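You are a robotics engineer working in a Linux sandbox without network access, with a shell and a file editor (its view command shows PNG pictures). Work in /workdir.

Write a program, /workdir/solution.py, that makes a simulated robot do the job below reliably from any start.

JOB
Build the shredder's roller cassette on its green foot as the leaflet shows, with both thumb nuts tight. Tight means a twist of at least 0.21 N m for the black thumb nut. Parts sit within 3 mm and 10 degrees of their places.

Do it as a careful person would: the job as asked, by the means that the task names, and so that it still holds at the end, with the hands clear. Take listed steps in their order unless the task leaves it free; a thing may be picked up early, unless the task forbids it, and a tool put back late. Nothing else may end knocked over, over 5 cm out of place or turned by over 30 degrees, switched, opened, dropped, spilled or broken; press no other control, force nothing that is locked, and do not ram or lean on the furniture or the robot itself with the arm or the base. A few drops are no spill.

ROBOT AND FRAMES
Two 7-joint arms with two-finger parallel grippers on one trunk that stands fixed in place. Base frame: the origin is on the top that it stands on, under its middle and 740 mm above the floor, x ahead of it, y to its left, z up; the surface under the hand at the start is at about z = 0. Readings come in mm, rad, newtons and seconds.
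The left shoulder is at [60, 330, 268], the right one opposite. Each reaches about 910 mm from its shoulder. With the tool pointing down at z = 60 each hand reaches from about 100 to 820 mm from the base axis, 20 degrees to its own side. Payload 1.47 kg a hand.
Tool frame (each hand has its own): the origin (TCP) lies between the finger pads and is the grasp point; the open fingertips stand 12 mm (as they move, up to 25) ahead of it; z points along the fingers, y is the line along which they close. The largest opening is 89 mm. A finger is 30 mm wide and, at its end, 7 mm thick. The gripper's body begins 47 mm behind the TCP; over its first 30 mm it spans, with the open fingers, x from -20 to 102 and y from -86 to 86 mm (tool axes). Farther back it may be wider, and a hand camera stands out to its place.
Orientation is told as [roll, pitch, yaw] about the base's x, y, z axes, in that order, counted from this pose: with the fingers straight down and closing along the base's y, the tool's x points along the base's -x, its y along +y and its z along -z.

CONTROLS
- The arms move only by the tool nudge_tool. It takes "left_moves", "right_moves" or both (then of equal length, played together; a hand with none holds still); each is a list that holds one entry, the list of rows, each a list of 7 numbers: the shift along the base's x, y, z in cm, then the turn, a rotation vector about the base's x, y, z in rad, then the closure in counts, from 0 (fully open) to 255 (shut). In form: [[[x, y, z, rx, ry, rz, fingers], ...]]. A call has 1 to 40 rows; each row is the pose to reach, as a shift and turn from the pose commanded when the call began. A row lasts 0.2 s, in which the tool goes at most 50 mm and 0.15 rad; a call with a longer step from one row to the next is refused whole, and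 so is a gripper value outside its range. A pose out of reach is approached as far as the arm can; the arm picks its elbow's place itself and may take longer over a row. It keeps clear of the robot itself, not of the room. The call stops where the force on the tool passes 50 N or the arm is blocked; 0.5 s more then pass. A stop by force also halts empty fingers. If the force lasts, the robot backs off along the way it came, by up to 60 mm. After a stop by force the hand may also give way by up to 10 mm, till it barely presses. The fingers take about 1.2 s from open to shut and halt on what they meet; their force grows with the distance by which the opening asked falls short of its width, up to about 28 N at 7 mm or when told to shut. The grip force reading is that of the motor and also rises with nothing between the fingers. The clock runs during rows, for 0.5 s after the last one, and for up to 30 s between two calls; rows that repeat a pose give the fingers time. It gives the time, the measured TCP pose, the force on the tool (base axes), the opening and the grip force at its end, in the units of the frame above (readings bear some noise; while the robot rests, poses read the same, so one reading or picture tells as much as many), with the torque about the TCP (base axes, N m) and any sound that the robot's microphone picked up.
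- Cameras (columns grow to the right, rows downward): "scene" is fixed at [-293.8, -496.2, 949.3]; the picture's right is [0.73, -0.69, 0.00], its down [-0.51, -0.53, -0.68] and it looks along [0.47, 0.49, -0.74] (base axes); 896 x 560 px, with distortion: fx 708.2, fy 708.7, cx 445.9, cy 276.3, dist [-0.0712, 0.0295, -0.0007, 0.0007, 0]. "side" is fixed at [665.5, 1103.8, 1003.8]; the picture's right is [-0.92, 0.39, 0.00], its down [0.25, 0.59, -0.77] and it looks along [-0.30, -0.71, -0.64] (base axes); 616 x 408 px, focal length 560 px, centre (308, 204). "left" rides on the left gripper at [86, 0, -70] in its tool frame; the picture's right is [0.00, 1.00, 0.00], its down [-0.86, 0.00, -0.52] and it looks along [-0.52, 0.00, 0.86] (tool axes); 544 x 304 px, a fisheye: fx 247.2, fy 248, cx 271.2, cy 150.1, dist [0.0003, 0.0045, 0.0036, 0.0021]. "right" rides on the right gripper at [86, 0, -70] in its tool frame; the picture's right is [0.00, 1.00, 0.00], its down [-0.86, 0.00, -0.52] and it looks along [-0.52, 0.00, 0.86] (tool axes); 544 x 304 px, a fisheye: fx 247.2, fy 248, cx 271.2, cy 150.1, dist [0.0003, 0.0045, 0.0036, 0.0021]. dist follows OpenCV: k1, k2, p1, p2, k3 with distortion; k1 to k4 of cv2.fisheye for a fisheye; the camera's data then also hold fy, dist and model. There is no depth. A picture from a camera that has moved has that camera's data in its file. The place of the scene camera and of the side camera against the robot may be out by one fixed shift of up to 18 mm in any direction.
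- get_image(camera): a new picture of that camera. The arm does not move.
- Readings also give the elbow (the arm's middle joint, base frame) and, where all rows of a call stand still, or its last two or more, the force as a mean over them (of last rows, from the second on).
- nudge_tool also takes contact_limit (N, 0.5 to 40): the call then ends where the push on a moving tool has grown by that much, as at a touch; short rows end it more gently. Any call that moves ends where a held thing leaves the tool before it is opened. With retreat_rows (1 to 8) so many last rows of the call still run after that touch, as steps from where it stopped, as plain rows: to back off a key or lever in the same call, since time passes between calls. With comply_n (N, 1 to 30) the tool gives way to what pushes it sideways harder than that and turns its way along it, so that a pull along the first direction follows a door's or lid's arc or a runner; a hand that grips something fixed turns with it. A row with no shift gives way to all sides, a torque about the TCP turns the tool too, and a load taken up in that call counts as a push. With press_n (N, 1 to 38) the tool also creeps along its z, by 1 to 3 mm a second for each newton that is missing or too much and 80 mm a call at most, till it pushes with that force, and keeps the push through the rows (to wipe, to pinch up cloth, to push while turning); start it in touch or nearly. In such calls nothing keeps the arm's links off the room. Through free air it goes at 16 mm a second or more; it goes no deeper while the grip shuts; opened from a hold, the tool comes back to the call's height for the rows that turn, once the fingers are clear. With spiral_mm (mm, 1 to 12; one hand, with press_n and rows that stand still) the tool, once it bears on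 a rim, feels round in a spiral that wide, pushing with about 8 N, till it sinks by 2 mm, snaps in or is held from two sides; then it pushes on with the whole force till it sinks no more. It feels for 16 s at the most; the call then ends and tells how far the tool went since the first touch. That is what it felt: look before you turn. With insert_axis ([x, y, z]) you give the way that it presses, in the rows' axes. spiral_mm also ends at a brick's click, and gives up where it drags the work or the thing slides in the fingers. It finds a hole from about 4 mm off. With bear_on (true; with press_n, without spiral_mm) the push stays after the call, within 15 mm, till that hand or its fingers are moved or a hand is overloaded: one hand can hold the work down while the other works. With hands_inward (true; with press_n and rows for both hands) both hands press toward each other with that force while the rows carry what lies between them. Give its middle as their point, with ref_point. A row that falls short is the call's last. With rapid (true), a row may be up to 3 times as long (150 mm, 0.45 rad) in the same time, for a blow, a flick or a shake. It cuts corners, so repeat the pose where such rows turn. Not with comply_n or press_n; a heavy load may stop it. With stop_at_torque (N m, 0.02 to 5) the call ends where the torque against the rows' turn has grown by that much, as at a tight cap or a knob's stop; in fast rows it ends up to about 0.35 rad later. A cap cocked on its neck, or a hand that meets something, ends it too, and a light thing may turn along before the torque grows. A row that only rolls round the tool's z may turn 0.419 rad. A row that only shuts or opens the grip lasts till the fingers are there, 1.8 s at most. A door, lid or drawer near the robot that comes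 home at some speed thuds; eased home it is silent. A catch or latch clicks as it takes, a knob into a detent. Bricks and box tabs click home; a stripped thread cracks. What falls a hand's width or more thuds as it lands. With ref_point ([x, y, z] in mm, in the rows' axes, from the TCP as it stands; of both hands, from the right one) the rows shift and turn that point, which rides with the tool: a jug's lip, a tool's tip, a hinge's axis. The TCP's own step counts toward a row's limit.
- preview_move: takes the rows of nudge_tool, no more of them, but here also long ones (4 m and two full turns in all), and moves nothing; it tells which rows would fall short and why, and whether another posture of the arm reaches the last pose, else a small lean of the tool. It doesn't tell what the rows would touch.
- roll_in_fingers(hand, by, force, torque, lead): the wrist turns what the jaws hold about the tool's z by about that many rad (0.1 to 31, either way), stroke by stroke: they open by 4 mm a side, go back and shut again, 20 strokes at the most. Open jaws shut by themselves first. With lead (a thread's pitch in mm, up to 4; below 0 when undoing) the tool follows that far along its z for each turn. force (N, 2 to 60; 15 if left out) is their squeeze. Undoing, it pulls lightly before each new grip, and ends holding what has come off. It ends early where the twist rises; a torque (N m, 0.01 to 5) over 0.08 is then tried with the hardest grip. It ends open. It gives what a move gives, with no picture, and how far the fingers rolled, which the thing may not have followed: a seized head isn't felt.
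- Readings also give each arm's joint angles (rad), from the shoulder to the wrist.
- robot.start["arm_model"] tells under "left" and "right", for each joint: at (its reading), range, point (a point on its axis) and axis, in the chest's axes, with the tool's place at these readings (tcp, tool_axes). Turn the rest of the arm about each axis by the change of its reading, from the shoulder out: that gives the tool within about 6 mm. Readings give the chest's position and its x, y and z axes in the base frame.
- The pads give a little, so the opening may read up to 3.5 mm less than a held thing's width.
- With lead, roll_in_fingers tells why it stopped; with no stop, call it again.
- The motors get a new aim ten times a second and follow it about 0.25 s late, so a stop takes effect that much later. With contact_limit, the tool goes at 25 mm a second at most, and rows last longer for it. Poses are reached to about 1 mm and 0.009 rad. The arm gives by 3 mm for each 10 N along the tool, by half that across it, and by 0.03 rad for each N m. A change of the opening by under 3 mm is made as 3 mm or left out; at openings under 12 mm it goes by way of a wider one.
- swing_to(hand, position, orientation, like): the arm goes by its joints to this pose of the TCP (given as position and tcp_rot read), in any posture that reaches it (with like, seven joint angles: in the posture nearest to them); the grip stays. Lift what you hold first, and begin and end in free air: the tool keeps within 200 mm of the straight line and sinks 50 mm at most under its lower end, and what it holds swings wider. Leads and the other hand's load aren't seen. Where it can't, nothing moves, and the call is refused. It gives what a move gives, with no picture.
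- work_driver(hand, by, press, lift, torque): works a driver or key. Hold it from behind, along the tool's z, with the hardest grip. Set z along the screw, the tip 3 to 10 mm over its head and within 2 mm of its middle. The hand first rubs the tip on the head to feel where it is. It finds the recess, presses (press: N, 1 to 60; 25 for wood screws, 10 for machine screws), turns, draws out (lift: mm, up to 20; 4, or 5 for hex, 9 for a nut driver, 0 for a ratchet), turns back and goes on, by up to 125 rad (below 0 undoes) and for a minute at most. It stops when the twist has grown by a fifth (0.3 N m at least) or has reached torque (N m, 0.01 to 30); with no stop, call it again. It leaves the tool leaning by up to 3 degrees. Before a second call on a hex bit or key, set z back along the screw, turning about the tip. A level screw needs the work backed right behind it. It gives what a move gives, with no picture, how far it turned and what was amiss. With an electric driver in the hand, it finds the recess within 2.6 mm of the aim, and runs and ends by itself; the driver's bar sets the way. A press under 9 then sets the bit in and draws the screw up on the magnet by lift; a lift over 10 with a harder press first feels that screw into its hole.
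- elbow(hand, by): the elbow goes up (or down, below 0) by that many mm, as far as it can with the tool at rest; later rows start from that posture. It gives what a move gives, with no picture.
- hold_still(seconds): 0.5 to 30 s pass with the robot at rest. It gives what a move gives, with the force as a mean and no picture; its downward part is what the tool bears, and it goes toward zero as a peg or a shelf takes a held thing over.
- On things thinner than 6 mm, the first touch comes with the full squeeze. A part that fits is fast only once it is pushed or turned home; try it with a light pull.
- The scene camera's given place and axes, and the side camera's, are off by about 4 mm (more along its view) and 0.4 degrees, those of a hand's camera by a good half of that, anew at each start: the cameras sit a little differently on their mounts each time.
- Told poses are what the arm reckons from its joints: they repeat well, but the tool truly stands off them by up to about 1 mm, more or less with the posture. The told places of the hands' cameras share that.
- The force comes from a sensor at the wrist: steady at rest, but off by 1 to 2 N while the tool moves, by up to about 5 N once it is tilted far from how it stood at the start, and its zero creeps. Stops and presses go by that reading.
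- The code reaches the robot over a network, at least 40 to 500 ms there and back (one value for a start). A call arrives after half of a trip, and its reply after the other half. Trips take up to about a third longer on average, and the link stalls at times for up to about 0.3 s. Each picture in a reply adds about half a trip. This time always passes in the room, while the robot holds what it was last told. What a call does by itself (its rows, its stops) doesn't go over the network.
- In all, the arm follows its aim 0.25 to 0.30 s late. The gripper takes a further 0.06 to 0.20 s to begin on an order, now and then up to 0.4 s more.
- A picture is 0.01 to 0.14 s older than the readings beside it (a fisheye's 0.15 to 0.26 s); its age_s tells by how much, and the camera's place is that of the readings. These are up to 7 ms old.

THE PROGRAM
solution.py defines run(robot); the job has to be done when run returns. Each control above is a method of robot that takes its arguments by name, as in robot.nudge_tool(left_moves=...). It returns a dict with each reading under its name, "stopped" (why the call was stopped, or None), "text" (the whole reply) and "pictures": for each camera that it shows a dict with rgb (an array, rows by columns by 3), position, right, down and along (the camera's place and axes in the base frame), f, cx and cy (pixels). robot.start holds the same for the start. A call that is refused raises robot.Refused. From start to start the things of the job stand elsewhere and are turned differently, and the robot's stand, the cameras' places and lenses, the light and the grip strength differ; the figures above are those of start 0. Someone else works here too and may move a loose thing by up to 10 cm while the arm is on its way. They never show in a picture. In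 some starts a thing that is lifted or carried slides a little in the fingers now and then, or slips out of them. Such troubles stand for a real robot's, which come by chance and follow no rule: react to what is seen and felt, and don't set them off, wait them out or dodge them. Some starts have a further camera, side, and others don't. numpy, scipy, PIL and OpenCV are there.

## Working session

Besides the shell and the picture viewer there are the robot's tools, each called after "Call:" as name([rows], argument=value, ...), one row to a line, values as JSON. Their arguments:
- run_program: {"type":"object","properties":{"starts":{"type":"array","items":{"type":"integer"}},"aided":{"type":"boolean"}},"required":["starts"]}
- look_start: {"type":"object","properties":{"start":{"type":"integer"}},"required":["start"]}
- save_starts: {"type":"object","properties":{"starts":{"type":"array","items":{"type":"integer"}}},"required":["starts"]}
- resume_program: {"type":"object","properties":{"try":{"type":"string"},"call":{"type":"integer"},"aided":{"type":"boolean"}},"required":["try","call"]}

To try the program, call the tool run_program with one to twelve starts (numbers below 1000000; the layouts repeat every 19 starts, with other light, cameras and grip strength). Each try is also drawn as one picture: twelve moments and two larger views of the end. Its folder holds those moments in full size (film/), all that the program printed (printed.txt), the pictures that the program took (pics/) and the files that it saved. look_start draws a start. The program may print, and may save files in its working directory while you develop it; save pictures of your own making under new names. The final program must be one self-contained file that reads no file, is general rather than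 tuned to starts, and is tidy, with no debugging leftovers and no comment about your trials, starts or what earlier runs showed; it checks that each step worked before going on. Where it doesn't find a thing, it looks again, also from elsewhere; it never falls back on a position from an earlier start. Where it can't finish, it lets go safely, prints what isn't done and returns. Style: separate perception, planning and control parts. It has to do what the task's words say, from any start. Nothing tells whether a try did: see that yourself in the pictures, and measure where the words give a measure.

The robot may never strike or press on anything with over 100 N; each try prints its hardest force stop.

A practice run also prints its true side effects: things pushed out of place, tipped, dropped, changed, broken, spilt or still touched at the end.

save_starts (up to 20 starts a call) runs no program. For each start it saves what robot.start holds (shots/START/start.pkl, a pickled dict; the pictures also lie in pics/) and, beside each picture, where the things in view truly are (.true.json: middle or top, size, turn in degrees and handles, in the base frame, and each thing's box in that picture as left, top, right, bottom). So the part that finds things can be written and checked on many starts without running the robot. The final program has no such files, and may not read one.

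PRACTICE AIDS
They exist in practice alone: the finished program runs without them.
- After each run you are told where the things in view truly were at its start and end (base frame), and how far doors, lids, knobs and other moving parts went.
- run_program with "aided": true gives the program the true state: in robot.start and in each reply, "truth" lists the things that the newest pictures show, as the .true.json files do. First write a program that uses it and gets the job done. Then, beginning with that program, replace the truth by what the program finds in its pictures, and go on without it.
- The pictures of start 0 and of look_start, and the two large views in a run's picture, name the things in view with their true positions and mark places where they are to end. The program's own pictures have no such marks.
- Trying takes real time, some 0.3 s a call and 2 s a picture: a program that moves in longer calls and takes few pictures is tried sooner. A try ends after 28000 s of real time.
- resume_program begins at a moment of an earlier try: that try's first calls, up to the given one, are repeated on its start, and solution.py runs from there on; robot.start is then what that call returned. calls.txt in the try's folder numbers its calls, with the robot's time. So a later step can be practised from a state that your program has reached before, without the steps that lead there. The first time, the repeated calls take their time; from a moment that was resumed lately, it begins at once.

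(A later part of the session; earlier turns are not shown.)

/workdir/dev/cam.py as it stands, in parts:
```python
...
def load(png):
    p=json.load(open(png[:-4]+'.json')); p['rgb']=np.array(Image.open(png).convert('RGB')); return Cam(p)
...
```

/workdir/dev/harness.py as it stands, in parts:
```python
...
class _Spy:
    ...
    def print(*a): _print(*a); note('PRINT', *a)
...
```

Call:
run_program(starts=[38,41,42,33,43,44,45,46,47,48,49,50], aided=true)

```text
start 38: the program ran to its end; ended at 1272 s after 568 calls; force stops 0; side effects: none; picture: runs/047_start38/film.png
truly, at the start (base frame, mm): cream gear middle [85.0, 229.0, 6.0], turned -28.0 degrees; cream gear middle [221.0, 192.0, 6.0], turned 31.0 degrees; black gear cover middle [328.0, -205.0, 4.0], turned 63.0 degrees; ribbed steel ring middle [348.0, 259.0, 6.0], turned 106.0 degrees; blue spacer middle [406.0, -399.0, 6.0], turned 70.0 degrees; ribbed steel ring middle [490.0, 148.0, 6.0], turned -27.0 degrees; blue spacer middle [209.0, 62.0, 6.0], turned 166.0 degrees; ribbed steel ring middle [386.0, 449.0, 6.0], turned 128.0 degrees; blue spacer middle [498.0, -25.0, 6.0], turned 37.0 degrees; ribbed steel ring middle [318.0, 161.0, 6.0], turned 164.0 degrees; blue spacer middle [395.0, -346.0, 6.0], turned -3.0 degrees; ribbed steel ring middle [590.0, 297.0, 6.0], turned -157.0 degrees; blue spacer middle [184.0, -322.0, 6.0], turned -58.0 degrees; green end plate middle [555.0, -322.0, 5.0], turned -67.0 degrees; bronze bush middle [248.0, 8.0, 9.0], turned 155.0 degrees; bronze bush middle [503.0, 242.0, 9.0], turned 34.0 degrees
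truly, at the end (base frame, mm): cream gear middle [330.0, -22.0, 24.0], turned 40.0 degrees; cream gear middle [330.0, 22.0, 24.0], turned 91.0 degrees; black gear cover middle [330.0, 0.0, 35.0], turned 90.0 degrees; ribbed steel ring middle [330.0, 22.0, 45.0], turned 90.0 degrees; blue spacer middle [330.0, -22.0, 67.0], turned 85.0 degrees; ribbed steel ring middle [330.0, 22.0, 89.0], turned 31.0 degrees; blue spacer middle [330.0, -22.0, 45.0], turned 165.0 degrees; ribbed steel ring middle [330.0, -22.0, 56.0], turned 100.0 degrees; blue spacer middle [330.0, 22.0, 78.0], turned 126.0 degrees; ribbed steel ring middle [330.0, 22.0, 67.0], turned 150.0 degrees; blue spacer middle [330.0, 22.0, 56.0], turned -1.0 degrees; ribbed steel ring middle [330.0, -22.0, 78.0], turned 41.0 degrees; green end plate middle [330.0, 0.0, 101.0], turned -90.0 degrees; bronze bush middle [330.0, -22.0, 106.0], turned -131.0 degrees; bronze bush middle [330.0, 22.0, 106.0], turned 33.0 degrees; black thumb nut middle [330.0, 75.0, 115.0], turned -67.0 degrees
A thumb nut is tightened to 0.27 N m.
A thumb nut is tightened to 0.27 N m.
The cassette is built and both thumb nuts are tight.
sim 1272 s, real 1158 s, cpu 47 s, 568 calls, 89 pics

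start 41: the program ran to its end; ended at 1155 s after 570 calls; force stops 0; side effects: none; picture: runs/047_start41/film.png
truly, at the start (base frame, mm): cream gear middle [241.0, 199.0, 6.0], turned -145.0 degrees; cream gear middle [296.0, 406.0, 6.0], turned 98.0 degrees; black gear cover middle [359.0, -282.0, 4.0], turned -101.0 degrees; ribbed steel ring middle [286.0, 486.0, 6.0], turned -93.0 degrees; blue spacer middle [102.0, -208.0, 6.0], turned 49.0 degrees; ribbed steel ring middle [418.0, 227.0, 6.0], turned 43.0 degrees; blue spacer middle [162.0, -107.0, 6.0], turned 89.0 degrees; ribbed steel ring middle [99.0, 193.0, 6.0], turned -136.0 degrees; blue spacer middle [391.0, -133.0, 6.0], turned 28.0 degrees; ribbed steel ring middle [448.0, 396.0, 6.0], turned -78.0 degrees; blue spacer middle [163.0, 42.0, 6.0], turned -80.0 degrees; ribbed steel ring middle [607.0, 295.0, 6.0], turned -102.0 degrees; blue spacer middle [425.0, -18.0, 6.0], turned -156.0 degrees; green end plate middle [511.0, -323.0, 5.0], turned -96.0 degrees; bronze bush middle [192.0, 303.0, 9.0], turned 106.0 degrees; bronze bush middle [478.0, 19.0, 9.0], turned -37.0 degrees
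truly, at the end (base frame, mm): cream gear middle [330.0, 28.0, 24.0], turned -140.0 degrees; cream gear middle [330.0, 72.0, 24.0], turned 90.0 degrees; black gear cover middle [330.0, 50.0, 35.0], turned -90.0 degrees; ribbed steel ring middle [330.0, 72.0, 67.0], turned -150.0 degrees; blue spacer middle [330.0, 27.0, 89.0], turned 46.0 degrees; ribbed steel ring middle [330.0, 72.0, 45.0], turned 29.0 degrees; blue spacer middle [330.0, 71.0, 78.0], turned 89.0 degrees; ribbed steel ring middle [330.0, 72.0, 89.0], turned -151.0 degrees; blue spacer middle [330.0, 72.0, 56.0], turned 27.0 degrees; ribbed steel ring middle [330.0, 28.0, 56.0], turned -80.0 degrees; blue spacer middle [330.0, 28.0, 45.0], turned -66.0 degrees; ribbed steel ring middle [330.0, 28.0, 78.0], turned 100.0 degrees; blue spacer middle [331.0, 28.0, 67.0], turned -155.0 degrees; green end plate middle [330.0, 50.0, 101.0], turned -90.0 degrees; bronze bush middle [330.0, 28.0, 106.0], turned 76.0 degrees; bronze bush middle [330.0, 72.0, 106.0], turned -36.0 degrees
Trying again, as the left hand did not get where it was sent (stopped in row 7 (left hand): the held thing left the tool; the commanded pose is now the measured one).
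A thumb nut is tightened to 0.27 N m.
A thumb nut is tightened to 0.27 N m.
The cassette is built and both thumb nuts are tight.
sim 1154 s, real 1076 s, cpu 48 s, 570 calls, 90 pics

start 42: the program ran to its end; ended at 1500 s after 647 calls; force stops 0; side effects: none; picture: runs/047_start42/film.png
truly, at the start (base frame, mm): cream gear middle [239.0, 254.0, 6.0], turned 128.0 degrees; cream gear middle [146.0, 211.0, 6.0], turned -18.0 degrees; black gear cover middle [193.0, -205.0, 4.0], turned -40.0 degrees; ribbed steel ring middle [167.0, 348.0, 6.0], turned -150.0 degrees; blue spacer middle [213.0, -400.0, 6.0], turned 78.0 degrees; ribbed steel ring middle [363.0, 214.0, 6.0], turned 33.0 degrees; blue spacer middle [477.0, 78.0, 6.0], turned 20.0 degrees; ribbed steel ring middle [224.0, 442.0, 6.0], turned -21.0 degrees; blue spacer middle [461.0, -121.0, 6.0], turned 178.0 degrees; ribbed steel ring middle [490.0, 375.0, 6.0], turned -95.0 degrees; blue spacer middle [213.0, -55.0, 6.0], turned 1.0 degrees; ribbed steel ring middle [481.0, 235.0, 6.0], turned -19.0 degrees; blue spacer middle [450.0, -255.0, 6.0], turned 43.0 degrees; green end plate middle [613.0, -162.0, 5.0], turned 127.0 degrees; bronze bush middle [423.0, 46.0, 9.0], turned -90.0 degrees; bronze bush middle [237.0, 69.0, 9.0], turned 101.0 degrees
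truly, at the end (base frame, mm): cream gear middle [330.0, 72.0, 24.0], turned 150.0 degrees; cream gear middle [330.0, 28.0, 24.0], turned 40.0 degrees; black gear cover middle [330.0, 50.0, 35.0], turned -90.0 degrees; ribbed steel ring middle [330.0, 72.0, 89.0], turned -151.0 degrees; ribbed steel ring middle [330.0, 72.0, 45.0], turned 30.0 degrees; blue spacer middle [330.0, 72.0, 78.0], turned 95.0 degrees; ribbed steel ring middle [330.0, 28.0, 78.0], turned -80.0 degrees; blue spacer middle [329.0, 28.0, 45.0], turned 178.0 degrees; ribbed steel ring middle [330.0, 28.0, 56.0], turned 42.0 degrees; blue spacer middle [329.0, 28.0, 67.0], turned -10.0 degrees; ribbed steel ring middle [330.0, 72.0, 67.0], turned 28.0 degrees; blue spacer middle [330.0, 73.0, 56.0], turned 43.0 degrees; green end plate middle [330.0, 50.0, 101.0], turned -90.0 degrees; bronze bush middle [330.0, 28.0, 106.0], turned -136.0 degrees; bronze bush middle [330.0, 72.0, 106.0], turned 161.0 degrees; black thumb nut middle [330.0, -25.0, 115.0], turned 69.0 degrees
Trying again, as the right hand did not get where it was sent (stopped in row 5 (right hand): the held thing left the tool; the commanded pose is now the measured one).
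Trying again, as the left hand did not get where it was sent (None).
A thumb nut is tightened to 0.30 N m.
A thumb nut is tightened to 0.25 N m.
The cassette is built and both thumb nuts are tight.
sim 1500 s, real 1346 s, cpu 54 s, 647 calls, 101 pics

start 33: the program ran to its end; ended at 1139 s after 567 calls; force stops 0; side effects: none; picture: runs/047_start33/film.png
truly, at the start (base frame, mm): cream gear middle [135.0, 202.0, 6.0], turned -95.0 degrees; cream gear middle [369.0, 450.0, 6.0], turned -138.0 degrees; black gear cover middle [313.0, -76.0, 4.0], turned -79.0 degrees; ribbed steel ring middle [483.0, 284.0, 6.0], turned -80.0 degrees; blue spacer middle [110.0, 38.0, 6.0], turned -177.0 degrees; ribbed steel ring middle [315.0, 325.0, 6.0], turned 44.0 degrees; blue spacer middle [167.0, 93.0, 6.0], turned 24.0 degrees; ribbed steel ring middle [252.0, 419.0, 6.0], turned 160.0 degrees; blue spacer middle [358.0, -296.0, 6.0], turned -87.0 degrees; ribbed steel ring middle [475.0, 550.0, 6.0], turned -144.0 degrees; blue spacer middle [134.0, -146.0, 6.0], turned 4.0 degrees; ribbed steel ring middle [483.0, 463.0, 6.0], turned -3.0 degrees; blue spacer middle [229.0, -246.0, 6.0], turned -173.0 degrees; green end plate middle [561.0, -140.0, 5.0], turned 24.0 degrees; bronze bush middle [249.0, 151.0, 9.0], turned 146.0 degrees; bronze bush middle [498.0, 375.0, 9.0], turned -12.0 degrees
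truly, at the end (base frame, mm): cream gear middle [330.0, 128.0, 24.0], turned -78.0 degrees; cream gear middle [330.0, 172.0, 24.0], turned 150.0 degrees; black gear cover middle [330.0, 150.0, 35.0], turned -90.0 degrees; ribbed steel ring middle [330.0, 128.0, 78.0], turned -19.0 degrees; blue spacer middle [329.0, 128.0, 89.0], turned -157.0 degrees; ribbed steel ring middle [330.0, 172.0, 67.0], turned 30.0 degrees; blue spacer middle [331.0, 128.0, 45.0], turned 26.0 degrees; ribbed steel ring middle [330.0, 172.0, 89.0], turned 91.0 degrees; blue spacer middle [330.0, 172.0, 56.0], turned -85.0 degrees; ribbed steel ring middle [330.0, 172.0, 45.0], turned -151.0 degrees; blue spacer middle [330.0, 128.0, 67.0], turned 4.0 degrees; ribbed steel ring middle [330.0, 128.0, 56.0], turned -18.0 degrees; blue spacer middle [330.0, 172.0, 78.0], turned -175.0 degrees; green end plate middle [330.0, 150.0, 101.0], turned 90.0 degrees; bronze bush middle [330.0, 128.0, 106.0], turned -123.0 degrees; bronze bush middle [330.0, 172.0, 106.0], turned -133.0 degrees
A thumb nut is tightened to 0.30 N m.
A thumb nut is tightened to 0.30 N m.
The cassette is built and both thumb nuts are tight.
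sim 1139 s, real 1028 s, cpu 50 s, 567 calls, 89 pics

start 43: the program ran to its end; ended at 1192 s after 550 calls; force stops 0; side effects: none; picture: runs/047_start43/film.png
truly, at the start (base frame, mm): cream gear middle [434.0, 398.0, 6.0], turned 133.0 degrees; cream gear middle [244.0, 457.0, 6.0], turned -157.0 degrees; black gear cover middle [171.0, -42.0, 4.0], turned 6.0 degrees; ribbed steel ring middle [556.0, 412.0, 6.0], turned 172.0 degrees; blue spacer middle [479.0, -68.0, 6.0], turned 16.0 degrees; ribbed steel ring middle [392.0, -110.0, 6.0], turned -102.0 degrees; blue spacer middle [116.0, -256.0, 6.0], turned 13.0 degrees; ribbed steel ring middle [253.0, 326.0, 6.0], turned 60.0 degrees; blue spacer middle [507.0, 6.0, 6.0], turned -171.0 degrees; ribbed steel ring middle [153.0, 152.0, 6.0], turned 119.0 degrees; blue spacer middle [434.0, -221.0, 6.0], turned 122.0 degrees; ribbed steel ring middle [366.0, 235.0, 6.0], turned 134.0 degrees; blue spacer middle [378.0, -357.0, 6.0], turned -155.0 degrees; green end plate middle [551.0, -286.0, 5.0], turned 107.0 degrees; bronze bush middle [224.0, 35.0, 9.0], turned -76.0 degrees; bronze bush middle [411.0, 77.0, 9.0], turned 169.0 degrees
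truly, at the end (base frame, mm): cream gear middle [330.0, 72.0, 24.0], turned 89.0 degrees; cream gear middle [330.0, 28.0, 24.0], turned 161.0 degrees; black gear cover middle [330.0, 50.0, 35.0], turned 90.0 degrees; ribbed steel ring middle [330.0, 72.0, 67.0], turned 90.0 degrees; blue spacer middle [330.0, 72.0, 56.0], turned 46.0 degrees; ribbed steel ring middle [330.0, 72.0, 45.0], turned -90.0 degrees; blue spacer middle [330.0, 28.0, 89.0], turned 35.0 degrees; ribbed steel ring middle [330.0, 28.0, 78.0], turned 41.0 degrees; blue spacer middle [330.0, 72.0, 78.0], turned 170.0 degrees; ribbed steel ring middle [330.0, 72.0, 89.0], turned 151.0 degrees; blue spacer middle [330.0, 28.0, 67.0], turned 122.0 degrees; ribbed steel ring middle [330.0, 28.0, 56.0], turned 100.0 degrees; blue spacer middle [329.0, 28.0, 45.0], turned -142.0 degrees; green end plate middle [330.0, 50.0, 101.0], turned 90.0 degrees; bronze bush middle [330.0, 72.0, 106.0], turned -105.0 degrees; bronze bush middle [330.0, 28.0, 106.0], turned -97.0 degrees
A thumb nut is tightened to 0.30 N m.
A thumb nut is tightened to 0.30 N m.
The cassette is built and both thumb nuts are tight.
sim 1192 s, real 1072 s, cpu 49 s, 550 calls, 88 pics

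start 44: the program ran to its end; ended at 1528 s after 777 calls; force stops 0; side effects: none; picture: runs/047_start44/film.png
truly, at the start (base frame, mm): cream gear middle [475.0, 154.0, 6.0], turned -90.0 degrees; cream gear middle [275.0, 199.0, 6.0], turned 132.0 degrees; black gear cover middle [235.0, -235.0, 4.0], turned 51.0 degrees; ribbed steel ring middle [186.0, 308.0, 6.0], turned -166.0 degrees; blue spacer middle [565.0, -234.0, 6.0], turned -116.0 degrees; ribbed steel ring middle [158.0, 27.0, 6.0], turned -97.0 degrees; blue spacer middle [435.0, -14.0, 6.0], turned 9.0 degrees; ribbed steel ring middle [370.0, 220.0, 6.0], turned -85.0 degrees; blue spacer middle [506.0, -60.0, 6.0], turned 18.0 degrees; ribbed steel ring middle [568.0, 410.0, 6.0], turned 112.0 degrees; blue spacer middle [239.0, -18.0, 6.0], turned -4.0 degrees; ribbed steel ring middle [389.0, 373.0, 6.0], turned 66.0 degrees; blue spacer middle [562.0, -302.0, 6.0], turned 146.0 degrees; green end plate middle [429.0, -158.0, 5.0], turned -98.0 degrees; bronze bush middle [302.0, 372.0, 9.0], turned 130.0 degrees; bronze bush middle [179.0, 432.0, 9.0], turned 111.0 degrees
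truly, at the end (base frame, mm): cream gear middle [330.0, 28.0, 24.0], turned -80.0 degrees; cream gear middle [330.0, 72.0, 24.0], turned 150.0 degrees; black gear cover middle [330.0, 50.0, 35.0], turned 90.0 degrees; ribbed steel ring middle [330.0, 28.0, 78.0], turned 158.0 degrees; blue spacer middle [330.0, 72.0, 78.0], turned -48.0 degrees; ribbed steel ring middle [330.0, 72.0, 45.0], turned -90.0 degrees; blue spacer middle [330.0, 72.0, 56.0], turned 10.0 degrees; ribbed steel ring middle [330.0, 72.0, 67.0], turned -90.0 degrees; blue spacer middle [330.0, 28.0, 89.0], turned 62.0 degrees; ribbed steel ring middle [330.0, 72.0, 89.0], turned 150.0 degrees; blue spacer middle [330.0, 28.0, 67.0], turned 0.0 degrees; ribbed steel ring middle [330.0, 28.0, 56.0], turned 40.0 degrees; blue spacer middle [330.0, 28.0, 45.0], turned 163.0 degrees; green end plate middle [330.0, 50.0, 101.0], turned -90.0 degrees; bronze bush middle [330.0, 72.0, 106.0], turned 115.0 degrees; bronze bush middle [330.0, 28.0, 106.0], turned 59.0 degrees
Trying again, as the left hand did not get where it was sent (stopped in row 21 (left hand): the held thing left the tool; the commanded pose is now the measured one).
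Trying again, as the left hand did not get where it was sent (stopped in row 7 (left hand): the held thing left the tool; the commanded pose is now the measured one).
Trying again, as the left hand did not get where it was sent (stopped in row 23 (left hand): the held thing left the tool; the commanded pose is now the measured one).
A thumb nut is tightened to 0.30 N m.
A thumb nut is tightened to 0.25 N m.
The cassette is built and both thumb nuts are tight.
sim 1528 s, real 1349 s, cpu 80 s, 777 calls, 146 pics

start 45: the program ran to its end; ended at 2609 s after 1857 calls; force stops 0; side effects: none; picture: runs/047_start45/film.png
truly, at the start (base frame, mm): cream gear middle [447.0, 406.0, 6.0], turned 132.0 degrees; cream gear middle [652.0, 267.0, 6.0], turned 133.0 degrees; black gear cover middle [11.0, 174.0, 4.0], turned 141.0 degrees; ribbed steel ring middle [488.0, 582.0, 6.0], turned 61.0 degrees; blue spacer middle [56.0, -101.0, 6.0], turned -13.0 degrees; ribbed steel ring middle [312.0, 534.0, 6.0], turned -35.0 degrees; blue spacer middle [218.0, 295.0, 6.0], turned 121.0 degrees; ribbed steel ring middle [610.0, 395.0, 6.0], turned 94.0 degrees; blue spacer middle [158.0, 166.0, 6.0], turned -92.0 degrees; ribbed steel ring middle [642.0, 553.0, 6.0], turned -98.0 degrees; blue spacer middle [200.0, 119.0, 6.0], turned -63.0 degrees; ribbed steel ring middle [283.0, 351.0, 6.0], turned 160.0 degrees; blue spacer middle [131.0, -2.0, 6.0], turned 134.0 degrees; green end plate middle [240.0, -176.0, 5.0], turned -44.0 degrees; bronze bush middle [559.0, 442.0, 9.0], turned 121.0 degrees; bronze bush middle [371.0, 387.0, 9.0], turned 166.0 degrees
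truly, at the end (base frame, mm): cream gear middle [355.0, 242.0, 24.0], turned 45.0 degrees; cream gear middle [324.0, 211.0, 24.0], turned 55.0 degrees; black gear cover middle [-7.0, 231.0, 4.0], turned 141.0 degrees; ribbed steel ring middle [488.0, 582.0, 6.0], turned 61.0 degrees; blue spacer middle [56.0, -101.0, 6.0], turned -13.0 degrees; ribbed steel ring middle [312.0, 534.0, 6.0], turned -35.0 degrees; blue spacer middle [218.0, 295.0, 6.0], turned 121.0 degrees; ribbed steel ring middle [610.0, 395.0, 6.0], turned 94.0 degrees; blue spacer middle [158.0, 166.0, 6.0], turned -92.0 degrees; ribbed steel ring middle [642.0, 553.0, 6.0], turned -98.0 degrees; blue spacer middle [200.0, 119.0, 6.0], turned -63.0 degrees; ribbed steel ring middle [283.0, 351.0, 6.0], turned 160.0 degrees; blue spacer middle [131.0, -2.0, 6.0], turned 134.0 degrees; green end plate middle [240.0, -176.0, 5.0], turned -44.0 degrees; bronze bush middle [559.0, 442.0, 9.0], turned 121.0 degrees; bronze bush middle [371.0, 387.0, 9.0], turned 166.0 degrees
Trying again, as the fingers did not get down to the gear cover.
Trying again, as the fingers missed the gear cover.
Trying again, as no gear cover is in sight and in reach.
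Trying again, as no gear cover is in sight and in reach.
Trying again, as no gear cover is in sight and in reach.
Trying again, as no gear cover is in sight and in reach.
Trying again, as no gear cover is in sight and in reach.
Trying again, as no gear cover is in sight and in reach.
Trying again, as no gear cover is in sight and in reach.
Trying again, as no gear cover is in sight and in reach.
Not done, as the gear cover could not be seated. Still to be fitted: gear cover, ring, spacer, ring, spacer, ring, spacer, ring, spacer, ring, spacer, end plate, bush, bush, thumb nut, thumb nut.
sim 2609 s, real 2233 s, cpu 387 s, 1857 calls, 557 pics

start 46: the program ran to its end; ended at 1274 s after 610 calls; force stops 0; side effects: none; picture: runs/047_start46/film.png
truly, at the start (base frame, mm): cream gear middle [463.0, 191.0, 6.0], turned -17.0 degrees; cream gear middle [258.0, 331.0, 6.0], turned -110.0 degrees; black gear cover middle [313.0, -122.0, 4.0], turned -95.0 degrees; ribbed steel ring middle [127.0, 435.0, 6.0], turned -91.0 degrees; blue spacer middle [179.0, -1.0, 6.0], turned -78.0 degrees; ribbed steel ring middle [210.0, 113.0, 6.0], turned 114.0 degrees; blue spacer middle [449.0, 12.0, 6.0], turned 81.0 degrees; ribbed steel ring middle [359.0, 297.0, 6.0], turned -107.0 degrees; blue spacer middle [125.0, 20.0, 6.0], turned 21.0 degrees; ribbed steel ring middle [313.0, 438.0, 6.0], turned -107.0 degrees; blue spacer middle [523.0, -32.0, 6.0], turned 80.0 degrees; ribbed steel ring middle [467.0, 351.0, 6.0], turned 16.0 degrees; blue spacer middle [333.0, -256.0, 6.0], turned 46.0 degrees; green end plate middle [562.0, -165.0, 5.0], turned 90.0 degrees; bronze bush middle [252.0, 205.0, 9.0], turned -148.0 degrees; bronze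 bush middle [516.0, 477.0, 9.0], turned 89.0 degrees
truly, at the end (base frame, mm): cream gear middle [330.0, 122.0, 24.0], turned -30.0 degrees; cream gear middle [330.0, 78.0, 24.0], turned -140.0 degrees; black gear cover middle [330.0, 100.0, 35.0], turned -90.0 degrees; ribbed steel ring middle [330.0, 122.0, 89.0], turned -152.0 degrees; blue spacer middle [330.0, 123.0, 56.0], turned -138.0 degrees; ribbed steel ring middle [330.0, 122.0, 67.0], turned 90.0 degrees; blue spacer middle [331.0, 78.0, 45.0], turned 79.0 degrees; ribbed steel ring middle [330.0, 78.0, 56.0], turned -139.0 degrees; blue spacer middle [330.0, 78.0, 89.0], turned 29.0 degrees; ribbed steel ring middle [330.0, 122.0, 45.0], turned -150.0 degrees; blue spacer middle [330.0, 121.0, 78.0], turned 138.0 degrees; ribbed steel ring middle [330.0, 78.0, 78.0], turned -20.0 degrees; blue spacer middle [330.0, 78.0, 67.0], turned 45.0 degrees; green end plate middle [330.0, 100.0, 101.0], turned 90.0 degrees; bronze bush middle [330.0, 78.0, 106.0], turned 107.0 degrees; bronze bush middle [330.0, 122.0, 106.0], turned -1.0 degrees
Trying again, as the right hand did not get where it was sent (stopped in row 15 (right hand): the held thing left the tool; the commanded pose is now the measured one).
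A thumb nut is tightened to 0.27 N m.
Trying again, as the left hand did not get where it was sent (stopped in row 8 (left hand): the held thing left the tool; the commanded pose is now the measured one).
A thumb nut is tightened to 0.25 N m.
The cassette is built and both thumb nuts are tight.
sim 1274 s, real 1179 s, cpu 53 s, 610 calls, 101 pics

start 47: the program ran to its end; ended at 1351 s after 590 calls; force stops 0; side effects: none; picture: runs/047_start47/film.png
truly, at the start (base frame, mm): cream gear middle [424.0, 57.0, 6.0], turned 40.0 degrees; cream gear middle [408.0, 169.0, 6.0], turned -82.0 degrees; black gear cover middle [247.0, -298.0, 4.0], turned -46.0 degrees; ribbed steel ring middle [187.0, 122.0, 6.0], turned 114.0 degrees; blue spacer middle [424.0, -42.0, 6.0], turned -99.0 degrees; ribbed steel ring middle [406.0, 434.0, 6.0], turned 98.0 degrees; blue spacer middle [447.0, -373.0, 6.0], turned 28.0 degrees; ribbed steel ring middle [488.0, 145.0, 6.0], turned -109.0 degrees; blue spacer middle [185.0, -161.0, 6.0], turned -123.0 degrees; ribbed steel ring middle [199.0, 293.0, 6.0], turned 37.0 degrees; blue spacer middle [488.0, -43.0, 6.0], turned -7.0 degrees; ribbed steel ring middle [501.0, 311.0, 6.0], turned 29.0 degrees; blue spacer middle [390.0, -350.0, 6.0], turned 134.0 degrees; green end plate middle [565.0, -227.0, 5.0], turned -55.0 degrees; bronze bush middle [345.0, 269.0, 9.0], turned -175.0 degrees; bronze bush middle [227.0, 218.0, 9.0], turned -38.0 degrees
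truly, at the end (base frame, mm): cream gear middle [330.0, 72.0, 24.0], turned 91.0 degrees; cream gear middle [330.0, 28.0, 24.0], turned -20.0 degrees; black gear cover middle [330.0, 50.0, 35.0], turned 90.0 degrees; ribbed steel ring middle [330.0, 72.0, 45.0], turned 150.0 degrees; blue spacer middle [330.0, 28.0, 45.0], turned -116.0 degrees; ribbed steel ring middle [330.0, 28.0, 56.0], turned 100.0 degrees; ribbed steel ring middle [330.0, 28.0, 78.0], turned -80.0 degrees; ribbed steel ring middle [330.0, 72.0, 89.0], turned 28.0 degrees; blue spacer middle [330.0, 71.0, 78.0], turned 53.0 degrees; ribbed steel ring middle [330.0, 72.0, 67.0], turned 30.0 degrees; blue spacer middle [330.0, 72.0, 56.0], turned 134.0 degrees; green end plate middle [330.0, 50.0, 101.0], turned -90.0 degrees; bronze bush middle [330.0, 72.0, 106.0], turned 140.0 degrees; bronze bush middle [330.0, 28.0, 106.0], turned -33.0 degrees; black thumb nut middle [330.0, 125.0, 115.0], turned 86.0 degrees; black thumb nut middle [330.0, -25.0, 115.0], turned -96.0 degrees
Trying again, as the spacer is no longer where it was.
A thumb nut is tightened to 0.27 N m.
A thumb nut is tightened to 0.30 N m.
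The cassette is built and both thumb nuts are tight.
sim 1351 s, real 1215 s, cpu 50 s, 590 calls, 96 pics

start 48: the program ran to its end; ended at 1308 s after 645 calls; force stops 1, the hardest at 50 N; side effects: none; picture: runs/047_start48/film.png
truly, at the start (base frame, mm): cream gear middle [151.0, 70.0, 6.0], turned 124.0 degrees; cream gear middle [229.0, 359.0, 6.0], turned 5.0 degrees; black gear cover middle [201.0, -104.0, 4.0], turned -119.0 degrees; ribbed steel ring middle [155.0, 205.0, 6.0], turned 115.0 degrees; blue spacer middle [219.0, -277.0, 6.0], turned 132.0 degrees; ribbed steel ring middle [338.0, 331.0, 6.0], turned -165.0 degrees; blue spacer middle [378.0, 248.0, 6.0], turned 159.0 degrees; ribbed steel ring middle [448.0, 239.0, 6.0], turned -72.0 degrees; blue spacer middle [235.0, -342.0, 6.0], turned -123.0 degrees; ribbed steel ring middle [301.0, 465.0, 6.0], turned -144.0 degrees; blue spacer middle [380.0, 83.0, 6.0], turned -116.0 degrees; ribbed steel ring middle [171.0, 528.0, 6.0], turned 152.0 degrees; blue spacer middle [327.0, -134.0, 6.0], turned -85.0 degrees; green end plate middle [410.0, -173.0, 5.0], turned 75.0 degrees; bronze bush middle [412.0, 148.0, 9.0], turned -176.0 degrees; bronze bush middle [474.0, 49.0, 9.0], turned 146.0 degrees
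truly, at the end (base frame, mm): cream gear middle [280.0, 172.0, 24.0], turned 148.0 degrees; cream gear middle [280.0, 128.0, 24.0], turned -20.0 degrees; black gear cover middle [280.0, 150.0, 35.0], turned -90.0 degrees; ribbed steel ring middle [280.0, 172.0, 89.0], turned 92.0 degrees; ribbed steel ring middle [280.0, 128.0, 56.0], turned 160.0 degrees; blue spacer middle [280.0, 128.0, 67.0], turned 91.0 degrees; ribbed steel ring middle [280.0, 128.0, 78.0], turned -20.0 degrees; ribbed steel ring middle [280.0, 172.0, 45.0], turned -149.0 degrees; blue spacer middle [280.0, 172.0, 56.0], turned -117.0 degrees; ribbed steel ring middle [280.0, 172.0, 67.0], turned 91.0 degrees; blue spacer middle [279.0, 128.0, 45.0], turned -69.0 degrees; green end plate middle [280.0, 150.0, 101.0], turned 90.0 degrees; bronze bush middle [280.0, 172.0, 106.0], turned -51.0 degrees; bronze bush middle [280.0, 128.0, 106.0], turned 147.0 degrees; black thumb nut middle [280.0, 75.0, 115.0], turned 119.0 degrees; black thumb nut middle [280.0, 225.0, 115.0], turned 78.0 degrees
Trying again, as the bush is no longer where it was.
A thumb nut is tightened to 0.25 N m.
A thumb nut is tightened to 0.30 N m.
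The cassette is built and both thumb nuts are tight.
sim 1308 s, real 1226 s, cpu 53 s, 645 calls, 108 pics

start 49: the program ran to its end; ended at 140 s after 81 calls; force stops 0; side effects: none; picture: runs/047_start49/film.png
truly, at the start (base frame, mm): cream gear middle [271.0, -39.0, 6.0], turned 114.0 degrees; cream gear middle [135.0, -163.0, 6.0], turned 34.0 degrees; black gear cover middle [175.0, -514.0, 4.0], turned 28.0 degrees; ribbed steel ring middle [139.0, -5.0, 6.0], turned 100.0 degrees; blue spacer middle [487.0, -200.0, 6.0], turned -95.0 degrees; ribbed steel ring middle [457.0, -347.0, 6.0], turned -172.0 degrees; blue spacer middle [180.0, -266.0, 6.0], turned 87.0 degrees; ribbed steel ring middle [235.0, 66.0, 6.0], turned 78.0 degrees; blue spacer middle [337.0, -616.0, 6.0], turned -77.0 degrees; ribbed steel ring middle [367.0, 69.0, 6.0], turned -13.0 degrees; blue spacer middle [280.0, -677.0, 6.0], turned 103.0 degrees; ribbed steel ring middle [612.0, 40.0, 6.0], turned -172.0 degrees; blue spacer middle [167.0, -347.0, 6.0], turned 34.0 degrees; green end plate middle [459.0, -592.0, 5.0], turned -108.0 degrees; bronze bush middle [334.0, -505.0, 9.0], turned -150.0 degrees; bronze bush middle [442.0, -38.0, 9.0], turned 74.0 degrees
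truly, at the end (base frame, mm): cream gear middle [271.0, -39.0, 6.0], turned 114.0 degrees; cream gear middle [135.0, -163.0, 6.0], turned 34.0 degrees; black gear cover middle [175.0, -514.0, 4.0], turned 28.0 degrees; ribbed steel ring middle [139.0, -5.0, 6.0], turned 100.0 degrees; blue spacer middle [487.0, -200.0, 6.0], turned -95.0 degrees; ribbed steel ring middle [457.0, -347.0, 6.0], turned -172.0 degrees; blue spacer middle [180.0, -266.0, 6.0], turned 87.0 degrees; ribbed steel ring middle [235.0, 66.0, 6.0], turned 78.0 degrees; blue spacer middle [337.0, -616.0, 6.0], turned -77.0 degrees; ribbed steel ring middle [367.0, 69.0, 6.0], turned -13.0 degrees; blue spacer middle [280.0, -677.0, 6.0], turned 103.0 degrees; ribbed steel ring middle [612.0, 40.0, 6.0], turned -172.0 degrees; blue spacer middle [167.0, -347.0, 6.0], turned 34.0 degrees; green end plate middle [459.0, -592.0, 5.0], turned -108.0 degrees; bronze bush middle [334.0, -505.0, 9.0], turned -150.0 degrees; bronze bush middle [442.0, -38.0, 9.0], turned 74.0 degrees
Looking again, as the foot could not be measured.
Looking again, as the foot could not be measured.
Looking again, as the foot could not be measured.
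Not done, as the foot was not found. Still to be fitted: gear, gear, gear cover, ring, spacer, ring, spacer, ring, spacer, ring, spacer, ring, spacer, end plate, bush, bush, thumb nut, thumb nut.
sim 140 s, real 130 s, cpu 13 s, 81 calls, 29 pics

start 50: the program ran to its end; ended at 1136 s after 554 calls; force stops 0; side effects: none; picture: runs/047_start50/film.png
truly, at the start (base frame, mm): cream gear middle [498.0, 121.0, 6.0], turned -84.0 degrees; cream gear middle [251.0, 391.0, 6.0], turned 151.0 degrees; black gear cover middle [137.0, -132.0, 4.0], turned -103.0 degrees; ribbed steel ring middle [404.0, 423.0, 6.0], turned -82.0 degrees; blue spacer middle [227.0, -1.0, 6.0], turned 167.0 degrees; ribbed steel ring middle [94.0, 228.0, 6.0], turned 54.0 degrees; blue spacer middle [261.0, -257.0, 6.0], turned -159.0 degrees; ribbed steel ring middle [556.0, 410.0, 6.0], turned -81.0 degrees; blue spacer middle [368.0, -384.0, 6.0], turned -158.0 degrees; ribbed steel ring middle [234.0, 247.0, 6.0], turned 104.0 degrees; blue spacer middle [288.0, -314.0, 6.0], turned 138.0 degrees; ribbed steel ring middle [417.0, 270.0, 6.0], turned 125.0 degrees; blue spacer middle [401.0, -216.0, 6.0], turned 63.0 degrees; green end plate middle [457.0, -83.0, 5.0], turned 61.0 degrees; bronze bush middle [422.0, 102.0, 9.0], turned 30.0 degrees; bronze bush middle [302.0, -111.0, 9.0], turned 90.0 degrees
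truly, at the end (base frame, mm): cream gear middle [330.0, 72.0, 24.0], turned -32.0 degrees; cream gear middle [330.0, 28.0, 24.0], turned 164.0 degrees; black gear cover middle [330.0, 50.0, 35.0], turned -90.0 degrees; ribbed steel ring middle [330.0, 72.0, 67.0], turned -90.0 degrees; blue spacer middle [330.0, 28.0, 45.0], turned 171.0 degrees; ribbed steel ring middle [330.0, 72.0, 89.0], turned 29.0 degrees; blue spacer middle [330.0, 28.0, 89.0], turned -165.0 degrees; ribbed steel ring middle [330.0, 28.0, 56.0], turned -80.0 degrees; blue spacer middle [330.0, 28.0, 67.0], turned -143.0 degrees; ribbed steel ring middle [330.0, 28.0, 78.0], turned 100.0 degrees; blue spacer middle [330.0, 72.0, 78.0], turned 136.0 degrees; ribbed steel ring middle [330.0, 72.0, 45.0], turned 91.0 degrees; blue spacer middle [330.0, 72.0, 56.0], turned 77.0 degrees; green end plate middle [330.0, 50.0, 101.0], turned 90.0 degrees; bronze bush middle [315.0, 17.0, 118.0], turned 47.0 degrees; bronze bush middle [645.0, -397.0, 12.0], turned -57.0 degrees
A thumb nut is tightened to 0.30 N m.
A thumb nut is tightened to 0.30 N m.
The cassette is built and both thumb nuts are tight.
sim 1136 s, real 1032 s, cpu 45 s, 554 calls, 89 pics
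```

```bash
cd /workdir/dev; grep -vE "preview|parked" ../runs/047_start50/log.txt | awk '/^STEP end plate/{c=1} c' | cut -c1-150 | grep -vE "in hand|closer|carry" | head -90; python3 - <<'E'
import pickle
d=pickle.load(open('/workdir/runs/047_start50/shots.pkl','rb')); last=None
for i,s in enumerate(d['shots']):
    g=[(t['centre'],t['tilt']) for t in s['truth'] or [] if 'bush' in t['name']]
    if i>72 and g!=last: print(i,s['reading']['time'],g); last=g
E
```

```text
STEP end plate 0 96 735.50
    pic 72 right call 385
    truth green end plate [457.0, -83.0, 5.0] 61.00 0 tcp [458.7 -84.5  85.9]
  grip 50.0 25.9 [ 0.2   0.13  0.35  0.01 -0.  ]
    pic 73 right call 391
    truth green end plate [331.0, 49.0, 138.0] 90.00 0 tcp [331.3  49.2 157.4]
  lowered 97.27 [0.2  0.5  0.27 0.   0.  ]
    pic 74 right call 397
    truth green end plate [330.0, 50.0, 101.0] 90.00 0 tcp [331.2  49.  175.7]
  on pins 1 0.96 0.96 [-0.3  -0.07  0.13] -0.03
STEP bush 22 97 765.40
    pic 75 right call 401
    truth bronze bush [302.0, -111.0, 9.0] 90.00 0 tcp [ 301.7 -111.2   97.5]
  grip 23.7 25.5 [-0.04  0.16  0.01 -0.   -0.  ]
    pic 76 right call 407
    truth bronze bush [332.0, 72.0, 142.0] 60.00 0 tcp [331.6  70.5 168. ]
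  lowered 97.68 [ 0.1  -0.4  -0.32  0.    0.  ]
    pic 77 right call 413
    truth bronze bush [330.0, 72.0, 106.0] 60.00 0 tcp [331.2  71.4 174.7]
  on pins 1 0.97 1.00 [-0.25  0.3  -0.19] -0.09
STEP bush -22 97 794.40
    pic 78 right call 417
    truth bronze bush [422.0, 102.0, 9.0] 30.00 0 tcp [422.9 100.7  97.6]
  grip 23.7 25.6 [ 0.31  0.07  0.61 -0.   -0.  ]
    pic 79 right call 424
    truth bronze bush [331.0, 27.0, 142.0] 120.00 0 tcp [331.2  27.7 169.4]
  lowered 97.83 [-0.3  -0.2  -0.17  0.    0.  ]
    pic 80 right call 431
    truth bronze bush [330.0, 28.0, 106.0] 120.00 0 tcp [331.9  26.6 175. ]
  on pins 1 0.97 1.00 [-0.35  0.28  0.44] -0.03
STEP thumb nut 75 106 825.50
    pic 81 left call 437
  grip 28.0 23.8 [-0.78  0.29  0.3  -0.    0.  ]
    pic 82 left call 443
    stop 447 stopped in row 8 (left hand): the force on the tool changed by as much as was asked; the commanded pose now lies on the row's line, as fa
  at top 117.99
    stop 448 stopped in row 2 (left hand): it sank and bears again, or is held from two sides; the commanded pose is now the measured one
  spiral 113.39 [ 1.5 -0.5  1.3]
    pic 83 left call 449
  stroke False 146.80
  stroke False 145.00
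  stroke False 144.00
  stroke False 142.30
  stroke False 140.40
  stroke False 138.40
  stroke False 136.70
  stroke False 134.80
    stop 486 stopped in row 16 (left hand): the torque grew by the amount asked; the commanded pose is now the measured one
  stroke True 134.20
    stop 492 stopped in row 8 (left hand): the torque grew by the amount asked; the commanded pose is now the measured one
    sound 492 heard: thud
  twist 0.30 True 0.00 27.8
    pic 84 left call 495
  on pins 1 0.87 1.00 [-0.23  0.26  0.05] 0.05
PRINT A thumb nut is tightened to 0.30 N m.
STEP thumb nut -75 106 983.30
    pic 85 left call 499
  grip 27.6 23.2 [ 0.16 -0.22  0.3  -0.    0.  ]
    pic 86 left call 505
    stop 507 stopped in row 9 (left hand): the force on the tool changed by as much as was asked; the commanded pose now lies on the row's line, as fa
  at top 114.31
    pic 87 left call 508
  stroke False 147.10
  stroke False 145.00
  stroke False 142.90
  stroke False 141.60
  stroke False 139.90
  stroke False 138.80
  stroke False 137.20
  stroke False 135.50
    stop 543 stopped in row 14 (left hand): the torque grew by the amount asked; the commanded pose is now the measured one
  stroke True 135.60
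    stop 547 stopped in row 5 (left hand): the torque grew by the amount asked; the commanded pose is now the measured one
  twist 0.30 True 0.00 28.2
    pic 88 left call 550
  on pins 1 0.90 1.00 [ 0.03  0.24 -0.5 ] 0.07
PRINT A thumb nut is tightened to 0.30 N m.
PRINT The cassette is built and both thumb nuts are tight.
PRINT sim 1136 s, real 1032 s, cpu 45 s, 554 calls, 89 pics
73 754.3 [([422.0, 102.0, 9.0], 0), ([302.0, -111.0, 9.0], 0)]
76 785.7 [([422.0, 102.0, 9.0], 0), ([332.0, 72.0, 142.0], 0)]
77 794.4 [([422.0, 102.0, 9.0], 0), ([330.0, 72.0, 106.0], 0)]
79 816.3 [([331.0, 27.0, 142.0], 0), ([330.0, 72.0, 106.0], 0)]
80 825.5 [([330.0, 28.0, 106.0], 0), ([330.0, 72.0, 106.0], 0)]
84 983.3 [([334.0, 12.0, 118.0], 90), ([645.0, -397.0, 12.0], 90)]
88 1127.8 [([315.0, 17.0, 118.0], 90), ([645.0, -397.0, 12.0], 90)]
```

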